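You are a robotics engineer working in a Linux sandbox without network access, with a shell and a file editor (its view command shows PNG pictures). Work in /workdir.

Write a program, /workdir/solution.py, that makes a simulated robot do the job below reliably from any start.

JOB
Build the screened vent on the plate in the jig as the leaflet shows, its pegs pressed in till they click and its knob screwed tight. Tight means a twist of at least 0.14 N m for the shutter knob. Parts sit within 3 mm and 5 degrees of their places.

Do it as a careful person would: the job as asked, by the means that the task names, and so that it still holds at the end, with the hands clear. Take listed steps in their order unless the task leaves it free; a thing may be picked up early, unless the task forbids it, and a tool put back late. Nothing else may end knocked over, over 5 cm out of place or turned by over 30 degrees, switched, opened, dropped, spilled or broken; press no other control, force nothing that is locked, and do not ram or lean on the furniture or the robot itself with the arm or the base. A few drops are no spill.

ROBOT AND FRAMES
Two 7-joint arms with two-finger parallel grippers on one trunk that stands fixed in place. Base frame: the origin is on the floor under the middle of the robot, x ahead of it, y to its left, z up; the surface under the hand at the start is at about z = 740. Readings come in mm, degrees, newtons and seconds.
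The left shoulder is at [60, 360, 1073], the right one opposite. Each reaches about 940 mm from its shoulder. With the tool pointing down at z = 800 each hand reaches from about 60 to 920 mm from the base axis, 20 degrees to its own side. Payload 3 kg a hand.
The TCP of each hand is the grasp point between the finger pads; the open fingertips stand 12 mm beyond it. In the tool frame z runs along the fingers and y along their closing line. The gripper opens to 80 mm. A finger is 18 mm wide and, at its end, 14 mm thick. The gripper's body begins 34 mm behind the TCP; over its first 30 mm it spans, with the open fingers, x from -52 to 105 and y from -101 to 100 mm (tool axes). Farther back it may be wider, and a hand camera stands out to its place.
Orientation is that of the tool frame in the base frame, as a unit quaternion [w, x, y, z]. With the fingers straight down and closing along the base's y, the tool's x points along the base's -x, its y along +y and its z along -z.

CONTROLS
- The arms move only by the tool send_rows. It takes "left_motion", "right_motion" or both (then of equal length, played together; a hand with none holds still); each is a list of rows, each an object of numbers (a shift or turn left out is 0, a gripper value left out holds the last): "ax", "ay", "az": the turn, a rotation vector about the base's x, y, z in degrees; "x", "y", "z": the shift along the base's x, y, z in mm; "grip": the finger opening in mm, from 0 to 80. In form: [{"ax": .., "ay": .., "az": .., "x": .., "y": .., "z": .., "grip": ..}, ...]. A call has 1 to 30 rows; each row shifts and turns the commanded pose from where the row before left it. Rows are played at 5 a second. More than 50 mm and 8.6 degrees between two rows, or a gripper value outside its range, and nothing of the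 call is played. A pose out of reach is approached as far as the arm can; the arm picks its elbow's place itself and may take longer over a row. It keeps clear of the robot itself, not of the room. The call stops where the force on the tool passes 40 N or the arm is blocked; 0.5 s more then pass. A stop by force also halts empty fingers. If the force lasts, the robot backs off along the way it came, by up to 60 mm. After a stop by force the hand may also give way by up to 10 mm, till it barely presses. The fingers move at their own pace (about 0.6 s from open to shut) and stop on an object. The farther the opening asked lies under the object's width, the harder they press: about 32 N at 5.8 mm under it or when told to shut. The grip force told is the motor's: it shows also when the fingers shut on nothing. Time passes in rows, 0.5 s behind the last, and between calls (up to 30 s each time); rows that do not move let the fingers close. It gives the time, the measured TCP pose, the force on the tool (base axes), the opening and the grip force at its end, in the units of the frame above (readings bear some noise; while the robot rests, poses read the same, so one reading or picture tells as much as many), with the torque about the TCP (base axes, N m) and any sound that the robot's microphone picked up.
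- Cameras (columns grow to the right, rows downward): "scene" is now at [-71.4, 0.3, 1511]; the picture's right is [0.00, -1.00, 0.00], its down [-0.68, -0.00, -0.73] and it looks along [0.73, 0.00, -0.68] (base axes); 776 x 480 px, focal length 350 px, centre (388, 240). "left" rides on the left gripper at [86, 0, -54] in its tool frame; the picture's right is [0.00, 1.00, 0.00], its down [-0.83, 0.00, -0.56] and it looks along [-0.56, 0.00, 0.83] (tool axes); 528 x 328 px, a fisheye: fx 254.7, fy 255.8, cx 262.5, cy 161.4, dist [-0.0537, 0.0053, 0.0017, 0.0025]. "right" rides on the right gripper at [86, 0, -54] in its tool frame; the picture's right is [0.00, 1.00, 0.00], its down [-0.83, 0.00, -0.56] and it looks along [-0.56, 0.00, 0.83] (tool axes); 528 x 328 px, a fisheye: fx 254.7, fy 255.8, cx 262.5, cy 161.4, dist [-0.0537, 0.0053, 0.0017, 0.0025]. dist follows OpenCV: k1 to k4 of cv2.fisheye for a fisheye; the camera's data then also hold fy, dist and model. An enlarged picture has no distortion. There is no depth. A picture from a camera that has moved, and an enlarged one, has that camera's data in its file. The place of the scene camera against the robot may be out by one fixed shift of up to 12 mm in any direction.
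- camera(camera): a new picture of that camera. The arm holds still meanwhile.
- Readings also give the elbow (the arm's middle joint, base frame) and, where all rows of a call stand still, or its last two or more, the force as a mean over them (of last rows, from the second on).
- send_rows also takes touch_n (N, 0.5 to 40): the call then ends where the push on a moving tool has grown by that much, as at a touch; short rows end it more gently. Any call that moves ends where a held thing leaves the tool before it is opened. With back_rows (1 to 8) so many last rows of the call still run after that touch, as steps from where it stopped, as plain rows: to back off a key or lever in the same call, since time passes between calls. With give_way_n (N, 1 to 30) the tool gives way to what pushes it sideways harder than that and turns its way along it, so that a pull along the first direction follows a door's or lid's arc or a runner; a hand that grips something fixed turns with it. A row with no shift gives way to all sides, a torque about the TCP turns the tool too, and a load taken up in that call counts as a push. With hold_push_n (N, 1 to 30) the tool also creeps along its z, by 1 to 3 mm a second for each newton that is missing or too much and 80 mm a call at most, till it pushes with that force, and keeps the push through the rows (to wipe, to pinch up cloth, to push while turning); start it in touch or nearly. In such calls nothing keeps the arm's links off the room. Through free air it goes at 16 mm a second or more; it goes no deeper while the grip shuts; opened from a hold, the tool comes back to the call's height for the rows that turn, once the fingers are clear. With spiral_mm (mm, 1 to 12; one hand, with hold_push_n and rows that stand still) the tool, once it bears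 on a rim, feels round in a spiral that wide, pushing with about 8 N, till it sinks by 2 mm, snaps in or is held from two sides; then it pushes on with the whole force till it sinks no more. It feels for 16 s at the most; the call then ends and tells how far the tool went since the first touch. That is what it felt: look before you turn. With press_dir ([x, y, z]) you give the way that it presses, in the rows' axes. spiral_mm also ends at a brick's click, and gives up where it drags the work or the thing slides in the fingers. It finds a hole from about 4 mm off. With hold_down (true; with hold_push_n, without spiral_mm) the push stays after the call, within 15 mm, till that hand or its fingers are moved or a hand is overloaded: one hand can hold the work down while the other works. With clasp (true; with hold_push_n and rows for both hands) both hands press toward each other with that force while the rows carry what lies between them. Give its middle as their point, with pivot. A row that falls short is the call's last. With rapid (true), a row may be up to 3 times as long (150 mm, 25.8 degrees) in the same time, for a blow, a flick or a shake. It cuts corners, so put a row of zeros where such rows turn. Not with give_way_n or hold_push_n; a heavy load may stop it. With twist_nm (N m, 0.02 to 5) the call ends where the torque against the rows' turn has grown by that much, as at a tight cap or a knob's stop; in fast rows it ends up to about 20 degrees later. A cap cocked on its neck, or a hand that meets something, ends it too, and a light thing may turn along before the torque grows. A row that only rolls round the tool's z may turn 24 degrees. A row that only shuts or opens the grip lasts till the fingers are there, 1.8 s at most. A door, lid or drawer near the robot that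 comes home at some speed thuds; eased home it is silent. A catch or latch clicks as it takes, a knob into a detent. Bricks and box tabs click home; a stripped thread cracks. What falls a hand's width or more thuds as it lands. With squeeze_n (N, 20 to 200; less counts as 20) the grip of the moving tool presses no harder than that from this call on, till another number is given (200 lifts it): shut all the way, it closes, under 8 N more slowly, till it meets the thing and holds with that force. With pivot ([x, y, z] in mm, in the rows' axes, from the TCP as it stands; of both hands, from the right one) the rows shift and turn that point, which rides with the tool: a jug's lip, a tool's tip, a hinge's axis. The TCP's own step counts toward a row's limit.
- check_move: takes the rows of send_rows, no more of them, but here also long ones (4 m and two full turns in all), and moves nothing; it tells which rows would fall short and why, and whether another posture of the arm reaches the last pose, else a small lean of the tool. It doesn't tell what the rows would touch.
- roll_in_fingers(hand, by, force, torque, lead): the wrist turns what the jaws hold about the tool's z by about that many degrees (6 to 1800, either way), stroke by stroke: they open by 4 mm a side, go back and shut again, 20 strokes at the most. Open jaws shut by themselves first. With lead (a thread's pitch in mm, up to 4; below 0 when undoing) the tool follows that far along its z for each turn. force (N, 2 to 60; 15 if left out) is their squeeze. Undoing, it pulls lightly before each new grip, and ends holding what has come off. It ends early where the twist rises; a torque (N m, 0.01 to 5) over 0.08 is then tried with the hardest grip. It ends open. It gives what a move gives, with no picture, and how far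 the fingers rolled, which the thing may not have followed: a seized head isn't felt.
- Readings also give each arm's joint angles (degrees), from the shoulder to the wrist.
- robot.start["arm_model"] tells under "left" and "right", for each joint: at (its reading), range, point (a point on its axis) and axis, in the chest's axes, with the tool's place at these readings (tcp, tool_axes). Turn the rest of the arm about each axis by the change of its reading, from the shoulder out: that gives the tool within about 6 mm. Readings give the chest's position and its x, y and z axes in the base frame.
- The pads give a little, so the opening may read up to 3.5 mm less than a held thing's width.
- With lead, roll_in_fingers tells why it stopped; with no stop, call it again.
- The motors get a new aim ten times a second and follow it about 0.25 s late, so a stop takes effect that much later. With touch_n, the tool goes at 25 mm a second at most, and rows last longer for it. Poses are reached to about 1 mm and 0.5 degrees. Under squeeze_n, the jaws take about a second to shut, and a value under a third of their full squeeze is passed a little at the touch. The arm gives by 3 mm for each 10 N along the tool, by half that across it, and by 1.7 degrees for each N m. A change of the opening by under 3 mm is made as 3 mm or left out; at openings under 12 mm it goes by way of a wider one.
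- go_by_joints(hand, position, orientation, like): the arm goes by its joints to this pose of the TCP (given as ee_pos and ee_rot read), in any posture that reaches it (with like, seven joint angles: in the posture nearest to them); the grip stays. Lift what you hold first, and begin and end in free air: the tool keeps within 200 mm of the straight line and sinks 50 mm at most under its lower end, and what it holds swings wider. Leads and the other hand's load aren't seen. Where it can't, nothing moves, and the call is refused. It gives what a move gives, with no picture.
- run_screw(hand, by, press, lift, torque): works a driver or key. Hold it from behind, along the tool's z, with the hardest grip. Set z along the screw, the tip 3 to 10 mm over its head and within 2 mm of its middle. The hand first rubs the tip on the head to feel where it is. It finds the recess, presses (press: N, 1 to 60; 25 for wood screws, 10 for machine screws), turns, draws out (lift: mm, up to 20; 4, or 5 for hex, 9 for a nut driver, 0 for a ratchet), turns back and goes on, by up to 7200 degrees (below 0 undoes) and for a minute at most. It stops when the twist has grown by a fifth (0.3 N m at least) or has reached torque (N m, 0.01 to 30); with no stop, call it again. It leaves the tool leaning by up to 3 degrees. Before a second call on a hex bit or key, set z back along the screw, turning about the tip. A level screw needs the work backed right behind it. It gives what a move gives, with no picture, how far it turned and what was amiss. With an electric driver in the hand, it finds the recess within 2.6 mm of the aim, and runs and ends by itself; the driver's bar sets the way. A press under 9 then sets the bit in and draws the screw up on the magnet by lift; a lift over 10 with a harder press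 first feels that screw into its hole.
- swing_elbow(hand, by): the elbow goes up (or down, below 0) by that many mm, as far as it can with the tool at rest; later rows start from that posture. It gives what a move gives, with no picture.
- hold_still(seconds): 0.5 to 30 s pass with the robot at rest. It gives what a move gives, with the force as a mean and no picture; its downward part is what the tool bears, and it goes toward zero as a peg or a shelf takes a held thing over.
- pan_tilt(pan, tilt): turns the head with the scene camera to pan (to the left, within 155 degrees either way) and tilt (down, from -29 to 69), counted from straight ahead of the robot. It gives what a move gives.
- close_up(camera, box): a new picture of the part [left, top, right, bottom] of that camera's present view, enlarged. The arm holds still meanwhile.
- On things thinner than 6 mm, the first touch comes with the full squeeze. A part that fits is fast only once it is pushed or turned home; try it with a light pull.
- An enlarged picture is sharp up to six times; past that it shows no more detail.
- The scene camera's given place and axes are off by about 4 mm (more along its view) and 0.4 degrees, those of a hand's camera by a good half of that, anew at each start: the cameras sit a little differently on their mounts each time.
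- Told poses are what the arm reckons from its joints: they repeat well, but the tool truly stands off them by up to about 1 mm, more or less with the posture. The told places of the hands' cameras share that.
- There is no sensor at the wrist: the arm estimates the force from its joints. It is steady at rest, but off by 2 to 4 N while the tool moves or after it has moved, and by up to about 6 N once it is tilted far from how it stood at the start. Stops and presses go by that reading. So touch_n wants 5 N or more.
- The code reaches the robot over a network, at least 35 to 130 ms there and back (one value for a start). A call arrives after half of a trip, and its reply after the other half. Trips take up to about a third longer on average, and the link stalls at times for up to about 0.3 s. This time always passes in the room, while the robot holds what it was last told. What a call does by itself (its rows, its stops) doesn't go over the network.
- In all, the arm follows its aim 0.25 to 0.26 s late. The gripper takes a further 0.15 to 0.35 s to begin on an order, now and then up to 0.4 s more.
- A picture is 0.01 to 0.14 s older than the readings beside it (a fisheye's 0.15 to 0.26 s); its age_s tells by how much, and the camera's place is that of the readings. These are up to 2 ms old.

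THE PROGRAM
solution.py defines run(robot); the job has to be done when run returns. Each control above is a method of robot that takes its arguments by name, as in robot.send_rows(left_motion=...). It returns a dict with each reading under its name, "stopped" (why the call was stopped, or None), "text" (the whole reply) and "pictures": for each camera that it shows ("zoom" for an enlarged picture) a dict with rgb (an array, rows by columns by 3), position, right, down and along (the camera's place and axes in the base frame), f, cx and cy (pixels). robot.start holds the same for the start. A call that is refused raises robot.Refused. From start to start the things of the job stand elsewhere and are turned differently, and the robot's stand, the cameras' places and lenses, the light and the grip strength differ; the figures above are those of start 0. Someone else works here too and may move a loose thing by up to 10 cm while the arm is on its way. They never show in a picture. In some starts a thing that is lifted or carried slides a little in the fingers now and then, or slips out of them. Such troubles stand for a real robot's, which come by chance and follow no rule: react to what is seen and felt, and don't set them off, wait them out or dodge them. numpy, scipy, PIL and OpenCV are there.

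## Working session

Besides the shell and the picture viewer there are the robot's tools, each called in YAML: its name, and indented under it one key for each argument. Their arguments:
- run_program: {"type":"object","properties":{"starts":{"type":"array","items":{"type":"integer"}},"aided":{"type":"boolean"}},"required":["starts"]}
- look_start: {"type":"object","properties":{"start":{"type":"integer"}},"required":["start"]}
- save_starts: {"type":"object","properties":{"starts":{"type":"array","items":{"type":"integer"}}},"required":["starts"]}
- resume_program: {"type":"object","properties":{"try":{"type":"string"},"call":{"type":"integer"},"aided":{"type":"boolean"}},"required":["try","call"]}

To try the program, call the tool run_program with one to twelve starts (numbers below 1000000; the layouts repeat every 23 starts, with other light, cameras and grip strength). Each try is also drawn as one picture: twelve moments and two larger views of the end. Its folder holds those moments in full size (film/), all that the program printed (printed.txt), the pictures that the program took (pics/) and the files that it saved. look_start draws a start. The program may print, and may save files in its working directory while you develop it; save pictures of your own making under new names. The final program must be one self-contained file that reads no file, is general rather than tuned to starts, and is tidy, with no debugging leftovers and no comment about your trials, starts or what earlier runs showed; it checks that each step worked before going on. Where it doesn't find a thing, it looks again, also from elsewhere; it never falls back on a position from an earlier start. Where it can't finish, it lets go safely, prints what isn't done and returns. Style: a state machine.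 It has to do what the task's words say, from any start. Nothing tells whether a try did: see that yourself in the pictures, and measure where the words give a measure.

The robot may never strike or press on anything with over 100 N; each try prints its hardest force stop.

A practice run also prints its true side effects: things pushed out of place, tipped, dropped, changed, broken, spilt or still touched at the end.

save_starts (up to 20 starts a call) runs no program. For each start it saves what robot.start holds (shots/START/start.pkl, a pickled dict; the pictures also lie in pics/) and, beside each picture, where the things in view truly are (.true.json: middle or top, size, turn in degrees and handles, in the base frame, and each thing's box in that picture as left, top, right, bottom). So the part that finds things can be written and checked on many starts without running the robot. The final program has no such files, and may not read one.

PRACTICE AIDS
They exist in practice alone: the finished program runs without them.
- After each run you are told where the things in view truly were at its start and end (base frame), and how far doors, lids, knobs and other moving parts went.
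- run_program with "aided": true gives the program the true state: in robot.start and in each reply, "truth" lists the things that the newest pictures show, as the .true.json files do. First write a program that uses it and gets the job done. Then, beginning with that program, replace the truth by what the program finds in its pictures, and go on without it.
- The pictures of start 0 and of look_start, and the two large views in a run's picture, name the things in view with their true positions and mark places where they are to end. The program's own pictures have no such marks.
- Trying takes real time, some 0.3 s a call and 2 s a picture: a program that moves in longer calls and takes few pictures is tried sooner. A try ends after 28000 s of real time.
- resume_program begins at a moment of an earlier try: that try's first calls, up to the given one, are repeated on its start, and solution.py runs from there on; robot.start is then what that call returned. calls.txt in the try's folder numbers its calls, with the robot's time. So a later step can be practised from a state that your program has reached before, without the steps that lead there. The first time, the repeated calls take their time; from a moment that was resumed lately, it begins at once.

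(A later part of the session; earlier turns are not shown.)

```bash
cd /workdir; ls; wc -l src/* dev/*
```

```text
data
dev
pics
runs
shots
solution.py
src
start0
    179 src/a_geometry.py
    145 src/b_shapes.py
    169 src/c_vision.py
    221 src/d_arms.py
    254 src/e_bench.py
    114 src/f_grasps.py
    221 src/g_handling.py
    337 src/h_job.py
      0 dev/__pycache__
     26 dev/core.py
      7 dev/ed.py
    108 dev/harness.py
      3 dev/lg
     65 dev/lib.py
      7 dev/mont.py
      8 dev/pics.py
     23 dev/viz.py
   1887 total
```

```bash
cd /workdir; cat src/a_*.py src/b_*.py
```

```text
"""Builds the screened vent on the plate in the jig: screen, shutter, two guides, four pegs, knob.

Things are found by fitting their edges in enlarged pictures. Grasps are chosen by reach and clearance.
Lengths are in mm and angles in degrees; a pose is a 4 x 4 matrix.
"""
import collections
import enum
import itertools
from typing import NamedTuple

import cv2
import numpy as np
from scipy import fft, ndimage
from scipy.spatial.transform import Rotation

# ---------------------------------------------------------------- geometry

X, Y, Z = np.eye(3)


def unit(v):
    return v / np.maximum(np.linalg.norm(v, axis=-1, keepdims=True), 1e-9)


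def turn(vector):
    return Rotation.from_rotvec(np.asarray(vector, float), degrees=True).as_matrix()


def turn_vector(rotation):
    return Rotation.from_matrix(rotation).as_rotvec(degrees=True)


def pose(position=(0, 0, 0), rotation=np.eye(3)):
    result = np.eye(4)
    result[:3, :3], result[:3, 3] = rotation, position
    return result


def inverse(t):
    return pose(-t[:3, :3].T @ t[:3, 3], t[:3, :3].T)


def apply(t, points):
    return np.asarray(points, float) @ t[:3, :3].T + t[:3, 3]


def shifted(t, shift):
    return pose(t[:3, 3] + shift, t[:3, :3])


def turned(t, vector, about):
    """The pose turned by a rotation vector about a point."""
    rotation = turn(vector)
    return pose(about + rotation @ (t[:3, 3] - about), rotation @ t[:3, :3])


def raised(poses, by):
    return pose(Z * by) @ poses


def dot(a, b):
    return np.sum(a * b, -1, keepdims=True)


def heading(v):
    return np.degrees(np.arctan2(v[..., 1], v[..., 0]))


def direction(angle):
    return np.array([np.cos(np.radians(angle)), np.sin(np.radians(angle)), 0.0])


def wrap(angle):
    return (angle + 180) % 360 - 180


def angle_between(a, b):
    return np.degrees(np.arccos(np.clip(unit(a) @ unit(b), -1, 1)))


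def least_turn(a, b):
    """The smallest rotation vector that brings direction a to direction b."""
    return unit(np.cross(a, b)) * angle_between(a, b)


def between(a, b, shares, spin=0):
    """Poses on the way from a to b: a turn about the vertical (spin adds whole turns) and a tilt, side by side."""
    x, y, z, w = Rotation.from_matrix(b[:3, :3] @ a[:3, :3].T).as_quat()
    yaw = wrap(2 * np.degrees(np.arctan2(z, w))) + 360 * spin
    tilt = turn_vector(turn(-Z * yaw) @ b[:3, :3] @ a[:3, :3].T)
    shares = np.reshape(shares, (-1, 1))
    poses = np.tile(np.eye(4), (len(shares), 1, 1))
    poses[:, :3, :3] = turn(shares * Z * yaw) @ turn(shares * tilt) @ a[:3, :3]
    poses[:, :3, 3] = a[:3, 3] + shares * (b[:3, 3] - a[:3, 3])
    return poses


def steps(poses):
    """The shifts and rotation vectors from each pose to the next."""
    poses = np.asarray(poses)
    return np.diff(poses[:, :3, 3], axis=0), turn_vector(poses[1:, :3, :3] @ poses[:-1, :3, :3].transpose(0, 2, 1))


def apart(a, b):
    """Distance and angle between two poses."""
    return tuple(float(np.linalg.norm(step)) for step in steps([a, b]))


class Boxes:
    """Oriented boxes: middles, axes (as columns) and half sizes."""

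    def __init__(self, middle, axes, half):
        self.middle, self.axes, self.half = middle, axes, half

    @classmethod
    def spanning(cls, *spans):
        """Upright boxes, each given as (x0, x1, y0, y1, z0, z1)."""
        spans = np.array(spans, float).reshape(-1, 3, 2)
        return cls(spans.mean(2), np.tile(np.eye(3), (len(spans), 1, 1)), np.abs(np.diff(spans)[..., 0]) / 2)

    def __len__(self):
        return len(self.middle)

    def __getitem__(self, which):
        return Boxes(self.middle[which], self.axes[which], self.half[which])

    def __add__(self, other):
        return Boxes(*(np.concatenate(pair) for pair in
                       ((self.middle, other.middle), (self.axes, other.axes), (self.half, other.half))))

    def at(self, t):
        return Boxes(apply(t, self.middle), t[:3, :3] @ self.axes, self.half)

    def grown(self, by):
        return Boxes(self.middle, self.axes, self.half + by)

    def corners(self):
        signs = np.array(list(itertools.product((-1, 1), repeat=3)))
        return self.middle[:, None] + np.einsum("bij,bkj->bki", self.axes, signs * self.half[:, None])

    def local(self, points):
        return np.einsum("pbi,bij->pbj", np.reshape(points, (-1, 1, 3)) - self.middle, self.axes)

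    def distance(self, points):
        """Distance of every point from every box."""
        return np.linalg.norm(np.maximum(np.abs(self.local(points)) - self.half, 0), axis=2)

    def hide(self, points, eye):
        """Which of the points lie behind a box as seen from the eye."""
        start = self.local(points)
        way = self.local(eye) - start
        way[np.abs(way) < 1e-9] = 1e-9
        a, b = (-self.half - start) / way, (self.half - start) / way
        enter, leave = np.minimum(a, b).max(2), np.maximum(a, b).min(2)
        return ((enter < leave) & (leave > 0) & (enter < 1)).any(1)

    def clearance(self, poses, others, horizon=30.0):
        """For each pose of these boxes, their least separation from the others, at most the horizon."""
        poses = np.reshape(poses, (-1, 4, 4))
        middle = (np.einsum("kij,bj->kbi", poses[:, :3, :3], self.middle) + poses[:, None, :3, 3]).reshape(-1, 3)
        axes = (poses[:, None, :3, :3] @ self.axes).reshape(-1, 3, 3)
        half = np.tile(self.half, (len(poses), 1))
        extent = np.einsum("bij,bj->bi", np.abs(axes), half)
        other_extent = np.einsum("bij,bj->bi", np.abs(others.axes), others.half)
        rough = (np.abs(middle[:, None] - others.middle) - extent[:, None] - other_extent).max(2)
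        mine, theirs = np.nonzero(rough < horizon)
        a, b = axes[mine].transpose(0, 2, 1), others.axes[theirs].transpose(0, 2, 1)
        tests = unit(np.concatenate([a, b, np.cross(a[:, :, None], b[:, None]).reshape(-1, 9, 3)], 1))
        gap = (np.abs(tests @ (middle[mine] - others.middle[theirs])[..., None])
               - np.abs(tests @ axes[mine]) @ half[mine, :, None]
               - np.abs(tests @ others.axes[theirs]) @ others.half[theirs, :, None])[..., 0]
        gap[np.linalg.norm(tests, axis=2) < 0.5] = -np.inf
        least = np.full(len(poses), float(horizon))
        np.minimum.at(least, mine // len(self), gap.max(1))
        return least


NOTHING = Boxes.spanning()


# ---------------------------------------------------------------- shapes


def line(a, b, spacing=3.0):
    """Points along an edge, with its direction."""
    a, b = np.array(a, float), np.array(b, float)
    count = max(2, int(np.linalg.norm(b - a) / spacing))
    points = a + (b - a) * ((np.arange(count) + 0.5) / count)[:, None]
    return np.hstack([points, np.tile(unit(b - a), (count, 1))])


def rectangle(x0, x1, y0, y1, z, spacing=3.0):
    corners = [(x0, y0, z), (x1, y0, z), (x1, y1, z), (x0, y1, z)]
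    return np.vstack([line(corners[i - 1], corners[i], spacing) for i in range(4)])


def ring(x, y, z, radius, count=16):
    angles = np.arange(count) * 2 * np.pi / count
    c, s, zero = np.cos(angles), np.sin(angles), np.zeros(count)
    return np.stack([x + radius * c, y + radius * s, z + zero, -s, c, zero], 1)


def block(x0, x1, y0, y1, z0, z1, spacing=3.0):
    return np.vstack([rectangle(x0, x1, y0, y1, z, spacing) for z in (z0, z1)]
                     + [line((x, y, z0), (x, y, z1), spacing) for x in (x0, x1) for y in (y0, y1)])


class Shape:
    """A rigid thing: the boxes that hold it, its edges, and the (z, radius) profile of a turned part of it."""

    def __init__(self, name, boxes, edges=(), profile=(), screens=None):
        self.name, self.boxes = name, boxes
        self.edges = np.vstack([np.zeros((0, 6)), *edges])
        self.profile = np.reshape(profile, (-1, 2)).astype(float)
        self.screens = (boxes if screens is None else screens).grown(-0.15)
        self.radius = np.linalg.norm(boxes.corners(), axis=2).max()

    def outline(self, eye):
        """The points and directions of the edges that show from an eye in the shape's own frame."""
        edges = np.vstack([self.edges, *self._turned_edges(eye)])
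        hidden = self.screens.hide(edges[:, :3], eye)
        if len(self.profile):
            rays = edges[:, None, :3] + unit(eye - edges[:, :3])[:, None] * np.geomspace(0.7, 45, 22)[:, None]
            radius = np.interp(rays[..., 2], *self.profile.T, left=0, right=0)
            hidden |= (np.hypot(rays[..., 0], rays[..., 1]) < radius - 0.12).any(1)
        return edges[~hidden, :3], edges[~hidden, 3:]

    def _turned_edges(self, eye):
        """The rings that are sharp or lie on the silhouette, and the silhouette's lines between them."""
        normals = np.vstack([(-1, 0), unit(np.diff(self.profile, axis=0))[:, ::-1] * [-1, 1], (1, 0)])
        for (z, radius), below, above in zip(self.profile, normals, normals[1:]):
            edge = ring(0, 0, z, radius, int(radius * 4) + 4)
            sight = np.column_stack([np.full(len(edge), eye[2] - z), edge[:, :2] @ eye[:2] / radius - radius])
            yield edge[((sight @ below) * (sight @ above) < 0) | (below @ above < 0.5)]
        for (z0, r0), (z1, r1) in zip(self.profile, self.profile[1:]):
            cosine = (r0 + (r1 - r0) / (z1 - z0) * (eye[2] - z0)) / max(np.hypot(*eye[:2]), 1e-6)
            if abs(cosine) < 1 and z1 - z0 > 1:
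                for side in (-1, 1):
                    out = direction(heading(eye) + side * np.degrees(np.arccos(cosine)))
                    yield line(out * r0 + Z * z0, out * r1 + Z * z1, 1.2)


SIDES = (-1, 1)
SLOTS = (-57.5, -23.7, 23.7, 57.5)
HOLE_X, HOLE_Y = 43.0, 85.0
SCREEN_THICK, SHUTTER_THICK, STUD_HIGH, GUIDE_THICK = 5.0, 11.0, 11.0, 18.0
GUIDE_HOLE = 3.5
PEG_HEAD, PEG_LONG = 12.0, 42.0
KNOB_HIGH, KNOB_WAIST = 37.0, 28.0

# The jig's frame lies in the middle of the plate's top, x across the plate and away from the robot.
PLATE_HIGH = 28.0
POSTS = [span for a in SIDES for b in SIDES for span in
         ((a * 57.8, a * 70, b * 70, b * 122.3, -16, 10), (a * 29.5, a * 70, b * 110.3, b * 122.3, -16, 10))]
JIG = Shape(
    "jig",
    Boxes.spanning((-88, 88, -140, 140, -PLATE_HIGH, -16), (-57.5, 57.5, -110, 110, -16, 0), *POSTS),
    [rectangle(-57.5, 57.5, -110, 110, 0), rectangle(-88, 88, -140, 140, -16, 6),
     rectangle(-23.6, 23.6, -75.6, 75.6, 0)]
    + [ring(a * HOLE_X, b * HOLE_Y, 0, 4.1) for a in SIDES for b in SIDES]
    + [rectangle(-17.8, 17.8, y - 7.8, y + 7.8, -5.5) for y in SLOTS],
    screens=Boxes.spanning((-88, 88, -140, 140, -PLATE_HIGH, -16), *POSTS,
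                           *[(a * 23.6, a * 57.5, -110, 110, -16, 0) for a in SIDES],
                           *[(-57.5, 57.5, b * 75.6, b * 110, -16, 0) for b in SIDES]))

# The other frames lie in the middle of the thing's underside, x along its length.
RACK = Shape("rack", Boxes.spanning((-85, 85, -14, 14, 0, 28), (-100, 100, -14, 14, 0, 6)),
             [rectangle(-85, 85, -14, 14, 28), rectangle(-100, 100, -14, 14, 6)]
             + [ring(x, 0, 28, 4.6, 10) for x in (-67.5, -22.5, 22.5, 67.5)])
STAND = Shape("stand", Boxes.spanning((-80, 80, -45, 45, 0, 5), *[(-72, 72, a * 24, a * 36, 5, 14) for a in SIDES]),
              [rectangle(-80, 80, -45, 45, 5)] + [rectangle(-72, 72, a * 24, a * 36, 14, 6) for a in SIDES])
LEAFLET_LEAN = pose(rotation=turn(Y * 26))
LEAFLET = Shape("leaflet", Boxes.spanning((-8, 8, -212, 212, 0, 300)).at(LEAFLET_LEAN),
                [line(*apply(LEAFLET_LEAN, [(0, y0, z0), (0, y1, z1)]), 5) for y0, z0, y1, z1 in
                 [(-202, 0, 202, 0), (-194, 7, 194, 7), (-194, 136, 194, 136)]
                 + [(y, 7, y, 136) for y in (-202, -194, -97, 0, 97, 194, 202)]], screens=NOTHING)
SCREEN = Shape("screen", Boxes.spanning((-75, 75, -23, 23, 0, SCREEN_THICK)),
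               [block(-75, 75, -23, 23, 0, SCREEN_THICK), rectangle(-70, 70, -18, 18, SCREEN_THICK)])
SHUTTER = Shape("shutter",
                Boxes.spanning((-85, 85, -27, 27, 0, SHUTTER_THICK),
                               (-3, 3, -3, 3, SHUTTER_THICK, SHUTTER_THICK + STUD_HIGH)),
                [block(-85, 85, -27, 27, 0, SHUTTER_THICK)]
                + [rectangle(x - 8, x + 8, -18, 18, SHUTTER_THICK) for x in SLOTS])
GUIDE = Shape("guide", Boxes.spanning((-110, 110, -18, 18, 0, GUIDE_THICK)),
              [rectangle(-109.7, 109.7, -17.65, 17.65, GUIDE_THICK), line((-110, 18, 0), (110, 18, 0)),
               line((-102, -18, 11.3), (102, -18, 11.3))]
              + [line((x, y, 0), (x, y, GUIDE_THICK)) for x in (-110, 110) for y in (-18, 18)]
              + [line((x, -18, 0), (x, 18, 0)) for x in (-110, 110)]
              + [ring(a * HOLE_Y, GUIDE_HOLE, GUIDE_THICK, 4.5, 24) for a in SIDES])
KNOB = Shape("knob", Boxes.spanning((-11, 11, -11, 11, 0, 18), (-15.5, 15.5, -15.5, 15.5, 18, KNOB_HIGH)),
             profile=[(0, 11), (17, 10), (22.5, 15.5), (33.5, 15.5), (KNOB_HIGH, 11)], screens=NOTHING)

# A peg's frame lies in the middle of its head, z pointing away from its tip.
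PEG_TIP = PEG_LONG - PEG_HEAD / 2
PEG = Shape("peg", Boxes.spanning((-8, 8, -8, 8, -6, 6), (-4, 4, -4, 4, -PEG_TIP, -6)),
            profile=[(-PEG_TIP, 2.6), (1.6 - PEG_TIP, 4), (-6.01, 4), (-6, 8), (3.6, 8), (6, 5.6)], screens=NOTHING)


# The hand's shapes are given in the tool frame.
CAMERA_MOUNT = pose((85.6, 0, -55), turn(Y * -34.23) @ np.column_stack([Y, -X, Z]))
PALM = Boxes.spanning((-20, 20, -102, 102, -50, -34), (-31, 31, -104, 104, -125, -50), (-53, -28, -18, 18, -85, -44))
WRIST = Boxes.spanning((-50, 50, -85, 85, -190, -113), (-70, 70, -70, 70, -290, -190))
CAMERA_BODY = (Boxes.spanning((-15, 15, -14, 14, -27, 0)).at(CAMERA_MOUNT)
               + Boxes.spanning((20, 80, -6, 6, -98, -68)))


def finger_boxes(gap):
    steps = ((8.8, 0, 14, -6.4, 9), (6, 0, 14, 9, 11.5), (10, 7, 20, -15, -6.4), (10.5, 10, 25.5, -36, -15))
    return Boxes.spanning(*[(-wide, wide, side * (gap / 2 + y0), side * (gap / 2 + y1), z0, z1)
                            for wide, y0, y1, z0, z1 in steps for side in SIDES])


def hand_boxes(gap):
    return finger_boxes(gap) + PALM + WRIST + CAMERA_BODY


def finger_shape(gap):
    """The edges of the fingertips, in the frame of the hand's camera."""
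    ends = np.array([((8.75, 0.5, -6.3), (8.75, 7.3, -6.3)), ((-8.75, 0.5, -6.3), (-8.75, 7.3, -6.3)),
                     ((7.7, 8.22, -6.3), (-7.7, 8.22, -6.3)), ((8.7, 9.2, -5.8), (8.7, 9.2, 6.7)),
                     ((8.2, 0.5, 9.1), (8.2, 12, 9.1)), ((8.7, 14.04, -5.8), (8.7, 14.04, 6.7))]) + Y * gap / 2
    seen = inverse(CAMERA_MOUNT)
    return Shape("fingers", finger_boxes(gap).at(seen),
                 [line(*apply(seen, pair * [1, side, 1]), 0.5) for pair in ends for side in SIDES], screens=NOTHING)
```

```bash
cd /workdir; cat src/c_*.py src/d_*.py
```

```text
# ---------------------------------------------------------------- vision


def sample(image, uv):
    """The picture's values at the points uv; zero outside it."""
    uv = (uv - 0.5).astype(np.float32)
    return cv2.remap(image, uv[..., 0], uv[..., 1], cv2.INTER_LINEAR)


def edge_field(shade):
    """Per pixel: the strength of the sharp edge there, how sure it is, and its doubled normal angle."""
    def slopes(blur):
        smooth = cv2.GaussianBlur(shade, (0, 0), blur)
        return cv2.Sobel(smooth, -1, 1, 0, ksize=1, scale=0.5), cv2.Sobel(smooth, -1, 0, 1, ksize=1, scale=0.5)

    fx, fy, cx, cy = np.array([*slopes(1.1), *slopes(4.0)]) / (cv2.GaussianBlur(shade, (0, 0), 5.0) + 24)
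    hx, hy = fx - cx, fy - cy
    xx, yy, xy = (fx * hx).mean(2), (fy * hy).mean(2), (fx * hy + fy * hx).mean(2)
    strength = np.sqrt(np.maximum(xx + yy, 0))
    noise = 3.0 * np.percentile(strength[strength > 0], 40) + 0.002 if strength.any() else 1.0
    size = np.hypot(xx - yy, xy) + 1e-12
    return np.dstack([strength, strength ** 2 / (strength ** 2 + noise ** 2), (xx - yy) / size, xy / size]
                     ).astype(np.float32)


class View:
    """An enlarged picture, its camera's pose, and the boxes of the robot that stand in it."""

    def __init__(self, picture, camera, blockers=NOTHING, tool=None):
        self.shade = picture["rgb"].astype(np.float32)
        self.f, self.centre = picture["f"], np.array([picture["cx"], picture["cy"]])
        self.size = np.array(self.shade.shape[1::-1])
        self.camera, self.blockers, self.tool = camera, blockers, tool
        self.field = edge_field(self.shade)

    @property
    def eye(self):
        return self.camera[:3, 3]

    def project(self, points):
        local = (points - self.eye) @ self.camera[:3, :3]
        return self.centre + self.f * local[..., :2] / np.maximum(local[..., 2:], 1e-3)

    def shows(self, points, blockers=NOTHING):
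        uv = self.project(points)
        return ((uv > 4) & (uv < self.size - 4)).all(1) & ~(self.blockers + blockers).hide(points, self.eye)

    def outline(self, shape, t, blockers):
        """The shape's edge points that show, with their directions."""
        points, ways = shape.outline(apply(inverse(t), self.eye))
        points, ways = apply(t, points), ways @ t[:3, :3].T
        shown = self.shows(points, blockers)
        return points[shown], ways[shown]

    def edges_near(self, points, ways, middle, reach, keep=4):
        """For each edge point, the nearest picture edges along its normal and how a small motion shifts it.

        Gives their offsets (px), their weights, the offset's change with a shift and a turn about the middle,
        and the normals.
        """
        uv = self.project(points)
        along = unit(self.project(points + 0.2 * ways) - uv)
        normal = along[:, ::-1] * [-1, 1]
        local = (points - self.eye) @ self.camera[:3, :3]
        slope = np.column_stack([normal, -(normal * local[:, :2]).sum(1) / local[:, 2]]) * self.f / local[:, 2:]
        slope = slope @ self.camera[:3, :3].T
        change = np.hstack([slope, np.radians(np.cross(points - middle, slope))])
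        steps = np.arange(-reach - 1, reach + 1.1)
        across = uv[:, None] + steps[:, None] * normal[:, None]
        field = np.mean([sample(self.field, across + side * along[:, None]) for side in (-1.5, 0, 1.5)], 0)
        match = (field[..., 2] * (normal[:, :1] ** 2 - normal[:, 1:] ** 2)
                 + field[..., 3] * 2 * normal[:, :1] * normal[:, 1:])
        before, here, after = field[:, :-2, 0], field[:, 1:-1, 0], field[:, 2:, 0]
        weight = ((here > before) & (here >= after)) * (field[..., 1] * np.maximum(match, 0) ** 3)[:, 1:-1]
        offset = steps[1:-1] + np.clip(0.5 * (before - after) / np.minimum(before - 2 * here + after, -1e-9), -1, 1)
        best = np.argsort(-weight, 1)[:, :keep]
        return np.take_along_axis(offset, best, 1), np.take_along_axis(weight, best, 1), change, normal


class Fit(NamedTuple):
    """A fitted pose and how much of the edges was found: in the mean over their directions, and over their points."""
    pose: np.ndarray
    score: float = 0.0
    share: float = 0.0


def fit(shape, start, views, blockers=NOTHING, freedom=(5, 5, 5, 5, 5, 5), reach=3.0, axes=np.eye(3)):
    """Moves the shape from the start until its edges lie on those in the views.

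    Freedom is how far it is expected to move along and about the axes, reach how far off an edge may lie.
    """
    t, moved = start, np.zeros(6)
    both = np.kron(np.eye(2), axes)
    prior = both / np.square(np.maximum(freedom, 1e-3)) @ both.T
    for share in (1.0, 0.45, 0.2, 0.0):
        found = []
        for view in views:
            points, ways = view.outline(shape, t, blockers)
            if len(points):
                scale = view.f / np.mean((points - view.eye) @ view.camera[:3, 2])
                span = max(share * reach * scale, 2.5)
                found.append((*view.edges_near(points, ways, t[:3, 3], int(min(span, 60)) + 2),
                              np.full(len(points), span)))
        if not found:
            return Fit(start)
        offset, weight, change, normals, span = (np.concatenate(part) for part in zip(*found))
        step = np.zeros(6)
        for narrowing in np.geomspace(0.55, 0.3, 6):
            width = (span * narrowing)[:, None]
            near = weight * np.exp(-0.5 * ((offset - (change @ step)[:, None]) / width) ** 2)
            belief = near / (near.sum(1, keepdims=True) + 0.15) / (2 * width ** 2)
            stiffness = change.T @ (change * belief.sum(1)[:, None]) + prior
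            step = np.linalg.solve(stiffness, change.T @ (belief * offset).sum(1) - prior @ moved)
        t, moved = shifted(turned(t, step[3:], t[:3, 3]), step[:3]), moved + step
    hit = (weight * np.exp(-0.5 * ((offset - (change @ step)[:, None]) / 1.2) ** 2)).max(1)
    spread = np.linalg.det(normals.T * hit @ normals) / np.linalg.det(normals.T @ normals + 3 * np.eye(2))
    return Fit(t, np.sqrt(max(spread, 0)), hit.sum() / (len(hit) + 3))


def detect(shape, view, poses, middle, half, height, cell, blockers=NOTHING, count=4):
    """Slides the shape, in each of the given poses, over a level area; gives the best places with their scores."""
    fine = max(1, int(round(cell * view.f / np.linalg.norm(np.append(middle[:2], height) - view.eye))))
    cells = (2 * (np.array(half) + shape.radius) / cell).astype(int)
    corner = middle[:2] - cells * cell / 2

    def grid(split):
        gx, gy = np.meshgrid(*(corner[i] + (np.arange(cells[i] * split) + 0.5) * cell / split for i in (0, 1)))
        return np.dstack([gx, gy, np.full_like(gx, height)])

    uv = view.project(grid(fine))
    level = cv2.remap(view.shade, *(uv - 0.5).astype(np.float32).transpose(2, 0, 1), cv2.INTER_LINEAR,
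                      borderMode=cv2.BORDER_REPLICATE)
    edges = edge_field(level)
    edges = cv2.resize(edges[..., 2:] * edges[..., 1:2], tuple(cells), interpolation=cv2.INTER_AREA)
    edges = cv2.GaussianBlur(edges, (0, 0), 0.7)
    mask = np.ones(view.shade.shape[:2], np.uint8)
    for corners in (view.blockers + blockers).grown(0.8).corners():
        outline = np.clip(view.project(corners), -8000, 8000).astype(np.int32)
        cv2.fillConvexPoly(mask, cv2.convexHull(outline), 0)
    edges *= sample(mask, view.project(grid(1)))[..., None]
    size = [fft.next_fast_len(n) for n in edges.shape[:2]]
    spectrum = fft.fft2(edges[..., 0] + 1j * edges[..., 1], size)

    best, which = np.zeros(size), np.zeros(size, int)
    for index, t in enumerate(poses):
        t = shifted(t, np.append(middle[:2], 0))
        points, ways = shape.outline(apply(inverse(t), view.eye))
        ends = apply(t, np.stack([points, points + 0.2 * ways])) - view.eye
        ends = (view.eye + ends * (height - view.eye[2]) / ends[..., 2:])[..., :2]
        way = unit(ends[1] - ends[0])
        column, row = np.round((ends[0] - middle[:2]) / cell).astype(int).T
        stencil = np.zeros(size, np.complex64)
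        np.add.at(stencil, (row % size[0], column % size[1]), -(way[:, 0] + 1j * way[:, 1]) ** 2 / len(way))
        score = fft.ifft2(spectrum * fft.fft2(stencil).conj()).real
        which[score > best] = index
        best = np.maximum(best, score)

    rows, columns = np.nonzero((best == ndimage.maximum_filter(best, int(10 / cell) | 1)) & (best > 0))
    places = corner + (np.column_stack([columns, rows]) + 0.5) * cell
    inside = np.nonzero((np.abs(places - middle[:2]) <= half).all(1))[0]
    inside = inside[np.argsort(-best[rows[inside], columns[inside]])[:count]]
    return [(best[rows[i], columns[i]], shifted(poses[which[rows[i], columns[i]]], np.append(places[i], 0)))
            for i in inside]



def best_of(fits):
    return max(fits, key=lambda found: found.score)

# ---------------------------------------------------------------- arms


class Trouble(Exception):
    """A step that did not work."""


SHOULDER = np.array([60, 360, 1073.0])
UPPER_ARM, FOREARM, FOREARM_KINK, WRIST_BACK, WRIST_ASIDE = 326.6, 392.8, 12.1, 207.0, 88.0
LONGEST_STRETCH = 714.0
DOWN = np.diag([-1.0, 1.0, -1.0])
PICTURE_SIZES = {"scene": (776, 480), "left": (528, 328), "right": (528, 328)}


def leaning(yaw, lean=0.0, toward=0.0):
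    """A tool that points down, turned by the yaw, with its tip then leaned toward a heading."""
    return turn(np.cross(direction(toward), Z) * lean) @ turn(Z * yaw) @ DOWN


def camera_pose(picture):
    axes = np.column_stack([picture["right"], picture["down"], picture["along"]])
    return pose(picture["position"], Rotation.from_matrix(axes).as_matrix())


class Link:
    """The robot, with its newest readings."""

    def __init__(self, robot):
        self.robot, self.readings, self.lenses = robot, robot.start, robot.start["pictures"]
        self.heard = set()

    def call(self, control, **arguments):
        try:
            self.readings = getattr(self.robot, control)(**arguments)
        except self.robot.Refused as refusal:
            raise Trouble(f"{control} was refused: {refusal}") from refusal
        self.heard |= {sound for sound in ("click", "snap", "crack") if sound in str(self.readings.get("heard"))}
        return self.readings

    def zoom(self, name, camera, points):
        """An enlarged picture that takes in the points, from the camera at the given pose."""
        lens, size = self.lenses[name], np.array(PICTURE_SIZES[name])
        local = apply(inverse(camera), points)
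        if "dist" in lens:
            angle = np.arctan2(np.hypot(local[:, :1], local[:, 1:2]), local[:, 2:])
            uv = unit(local[:, :2]) * angle * (1 + lens["dist"][0] * angle ** 2 + lens["dist"][1] * angle ** 4)
        else:
            uv = local[:, :2] / np.maximum(local[:, 2:], 1)
        uv = uv * lens["f"] + [lens["cx"], lens["cy"]]
        box = np.concatenate([np.clip(uv.min(0), 0, size - 40), np.clip(uv.max(0), 40, size)])
        try:
            return self.robot.close_up(camera=name, box=[int(edge) for edge in box])["pictures"]["zoom"]
        except self.robot.Refused as refusal:
            raise Trouble(f"no picture: {refusal}") from refusal


class Hand:
    """One arm with its gripper and camera."""

    def __init__(self, link, side):
        self.link, self.side, self.sign = link, side, 1 if side == "left" else -1
        self.shoulder = SHOULDER * [1, self.sign, 1]
        self.home = pose((380, 540 * self.sign, 980), DOWN)
        self.aim, self.first_joints = self.tool, self.reading("joint angles")
        self.camera_error = np.eye(4)
        self.part, self.grasp = None, None

    def reading(self, name):
        return np.array(self.link.readings[f"{self.side}_{name}"], float)

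    @property
    def tool(self):
        return pose(self.reading("ee_pos"), Rotation.from_quat(np.roll(self.reading("ee_rot"), -1)).as_matrix())

    @property
    def gap(self):
        return float(self.reading("finger_gap"))

    @property
    def load(self):
        """The boxes of what the hand holds, in the tool frame."""
        return self.part.shape.boxes.at(inverse(self.grasp)) if self.part else NOTHING

    def outward(self, point):
        return heading(point - self.shoulder)

    def posture(self, tools):
        """With the elbow up: shoulder-to-wrist distance, the wrist's bend, its sideways part, and its roll."""
        tools = np.reshape(tools, (-1, 4, 4))
        along = tools[:, :3, 2]
        flange = tools[:, :3, 3] - WRIST_BACK * along - self.shoulder
        out = unit(flange * [1, 1, 0])
        ahead = unit(out - (along - Z) * dot(out, along) / np.maximum(1 - along[:, 2:], 1e-3))
        across, offset = np.cross(along, ahead), ahead
        for _ in range(3):
            wrist = flange - WRIST_ASIDE * offset
            stretch = np.linalg.norm(wrist, axis=1, keepdims=True)
            line_of_arm = wrist / stretch
            cosine = (FOREARM ** 2 + stretch ** 2 - UPPER_ARM ** 2) / (2 * FOREARM * stretch)
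            dip = np.arccos(np.clip(cosine, -1, 1)) + np.radians(FOREARM_KINK)
            forearm = line_of_arm * np.cos(dip) - unit(Z - line_of_arm * line_of_arm[:, 2:]) * np.sin(dip)
            bend, aside = dot(forearm, ahead), dot(forearm, across)
            offset = unit(ahead * (np.maximum(bend, 0) + 0.15) + across * aside)
        roll = self.sign * heading(np.einsum("kji,kj->ki", tools[:, :3, :3], -offset))
        return stretch[:, 0], bend[:, 0], aside[:, 0], wrap(roll + 45) - 45

    def strain(self, tools):
        """How awkward each pose is for the arm: 0 is easy, infinite is out of reach."""
        stretch, bend, aside, roll = self.posture(tools)
        possible = ((stretch < LONGEST_STRETCH) & (stretch > 250) & (np.abs(roll + 45) < 152)
                    & ((bend > 0.05) | (self.sign * aside > 0.08)))
        cost = (np.maximum(stretch - 700, 0) / 10) ** 2 + (np.maximum(np.abs(roll + 45) - 130, 0) / 20) ** 2
        return np.where(possible, cost + 4 * np.maximum(-bend, 0), np.inf)

    def play(self, rows, **options):
        """Sends rows; gives the reason if they were stopped."""
        for first in range(0, len(rows), 30):
            reply = self.link.call("send_rows", **{f"{self.side}_motion": rows[first:first + 30]}, **options)
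            if reply["stopped"]:
                self.aim = self.tool
                return reply["stopped"]
        return None

    def follow(self, path, pace=30.0, turn_pace=7.5, rest=0, **options):
        """Moves through closely spaced poses, easing in and out; the paces are per row."""
        path = np.array([self.aim, *path])
        shifts, turns = (np.linalg.norm(step, axis=1) for step in steps(path))
        clock = np.append(0, np.cumsum(np.maximum(shifts / pace, turns / turn_pace) + 1e-9))
        count = int(np.ceil(clock[-1])) + 2
        speeds = np.minimum(np.minimum(np.arange(count), np.arange(count)[::-1]) * 0.4 + 0.3, 1)
        places = np.interp(np.cumsum(speeds) / speeds.sum() * clock[-1], clock, np.arange(len(path)))
        firsts = np.minimum(places.astype(int), len(path) - 2)
        poses = [between(path[i], path[i + 1], place - i)[0] for i, place in zip(firsts, places)]
        rows = [dict(zip(("x", "y", "z", "ax", "ay", "az"), map(float, step)))
                for step in np.hstack(steps([self.aim, *poses]))]
        self.aim = path[-1]
        return self.play(rows + [{}] * rest, **options)

    def move(self, target, pace=30.0, **options):
        return self.follow([target], pace, **options)

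    def shift(self, start, target, pace, **options):
        """Moves the tool, which was found to stand at the start, by what it lacks of the target."""
        return self.move(target @ inverse(start) @ self.aim, pace, rest=1, **options)

    def correct(self, target, pace, **options):
        return self.shift(self.tool, target, pace, **options)

    def rub(self, first, second, sink):
        """Swings the tool round an ellipse with the given half axes, about its aim, while the aim sinks."""
        shares = np.linspace(0, 1, 73)[1:, None]
        swing = np.sin(6 * np.pi * shares) * first + np.cos(6 * np.pi * shares) * second
        shifts = swing * np.minimum(1, 5 * np.minimum(shares, 1 - shares)) - Z * sink * np.minimum(1, 0.5 + shares)
        stopped = self.follow([shifted(self.aim, shift) for shift in shifts], 1.6)
        if stopped:
            raise Trouble(stopped)

    def check_hold(self):
        if self.gap < 3:
            raise Trouble(f"the {self.part.shape.name} has left the fingers")

    def route(self, target, obstacles):
        """The lowest and straightest way to the target that keeps within reach and clear of the obstacles."""
        boxes, shares, ways = hand_boxes(self.gap) + self.load, np.linspace(0, 1, 31), []
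        for rise, pull, spin in itertools.product((0, 20, 45, 80, 130), (0, 60, 150), (0, -1, 1)):
            across = between(raised(self.aim, rise), raised(target, rise), shares, spin)
            inward = unit((self.shoulder - across[:, :3, 3]) * [1, 1, 0])
            across[:, :3, 3] += inward * pull * np.sin(np.pi * shares)[:, None]
            if np.abs(np.diff(self.posture(across)[3])).max() > 150:
                continue
            faults = (np.isinf(self.strain(across[1:-1])).sum()
                      + 3 * (12 - boxes.clearance(across, obstacles, 12).min()))
            ways.append((faults, [*across, target]))
            if not faults:
                break
        faults, way = min(ways, key=lambda entry: entry[0], default=(np.inf, None))
        if faults > 30:
            raise Trouble("there is no free way")
        return way

    def travel(self, target, obstacles):
        stopped = self.follow(self.route(target, obstacles), 22 if self.part else 45, rest=1)
        if not stopped and apart(self.tool, target)[0] > 3:
            log('SHORT', fmt(self.tool), fmt(target), self.reading("joint angles"))
            stopped = self.play([{}] * 4)
            log('THEN', fmt(self.tool))
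        distance, angle = apart(self.tool, target)
        if stopped or distance > 10 or angle > 4:
            self.aim = self.tool
            raise Trouble(stopped or f"the {self.side} hand fell short by {distance:.0f} mm")

    def grip(self, opening, **options):
        return self.play([{"grip": float(np.clip(opening, 0, 80))}], **options)

    def look(self, points):
        """An enlarged view of the points, as far as they lie within 38 degrees of their middle."""
        camera = self.tool @ CAMERA_MOUNT @ self.camera_error
        rays = unit(np.reshape(points, (-1, 3)) - camera[:3, 3])
        middle = unit(rays.mean(0))
        rays = [turn(least_turn(middle, ray) * min(1, 38 / (angle_between(middle, ray) + 1e-6))) @ middle
                for ray in rays]
        picture = self.link.zoom(self.side, camera, camera[:3, 3] + rays)
        told = camera_pose(picture)
        tool = told @ inverse(CAMERA_MOUNT)
        return View(picture, told @ self.camera_error, (finger_boxes(self.gap).grown(0.7) + PALM).at(tool), tool)

    def calibrate(self):
        """Finds how the camera sits on its mount from where it sees the fingertips."""
        self.camera_error = np.eye(4)
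        fingers, freedom = finger_shape(self.gap), (3, 3, 4, 0.25, 0.25, 0.25)
        corners = [Boxes.spanning((-11, 11, side * (self.gap / 2 - 4), side * (self.gap / 2 + 20), -10, 14)).corners()
                   for side in SIDES]
        pictures = [self.link.zoom(self.side, CAMERA_MOUNT, box[0]) for box in corners]
        views = [View(picture, np.eye(4)) for picture in pictures]
        best = best_of(fit(fingers, pose(guess), views, freedom=freedom, reach=1.5)
                       for guess in itertools.product((-3, 0, 3), (-3, 0, 3), (-5, 0, 5)))
        best = fit(fingers, best.pose, views, freedom=freedom, reach=0.8)
        if best.score > 0.45:
            self.camera_error = inverse(best.pose)
        return best.score > 0.45
```

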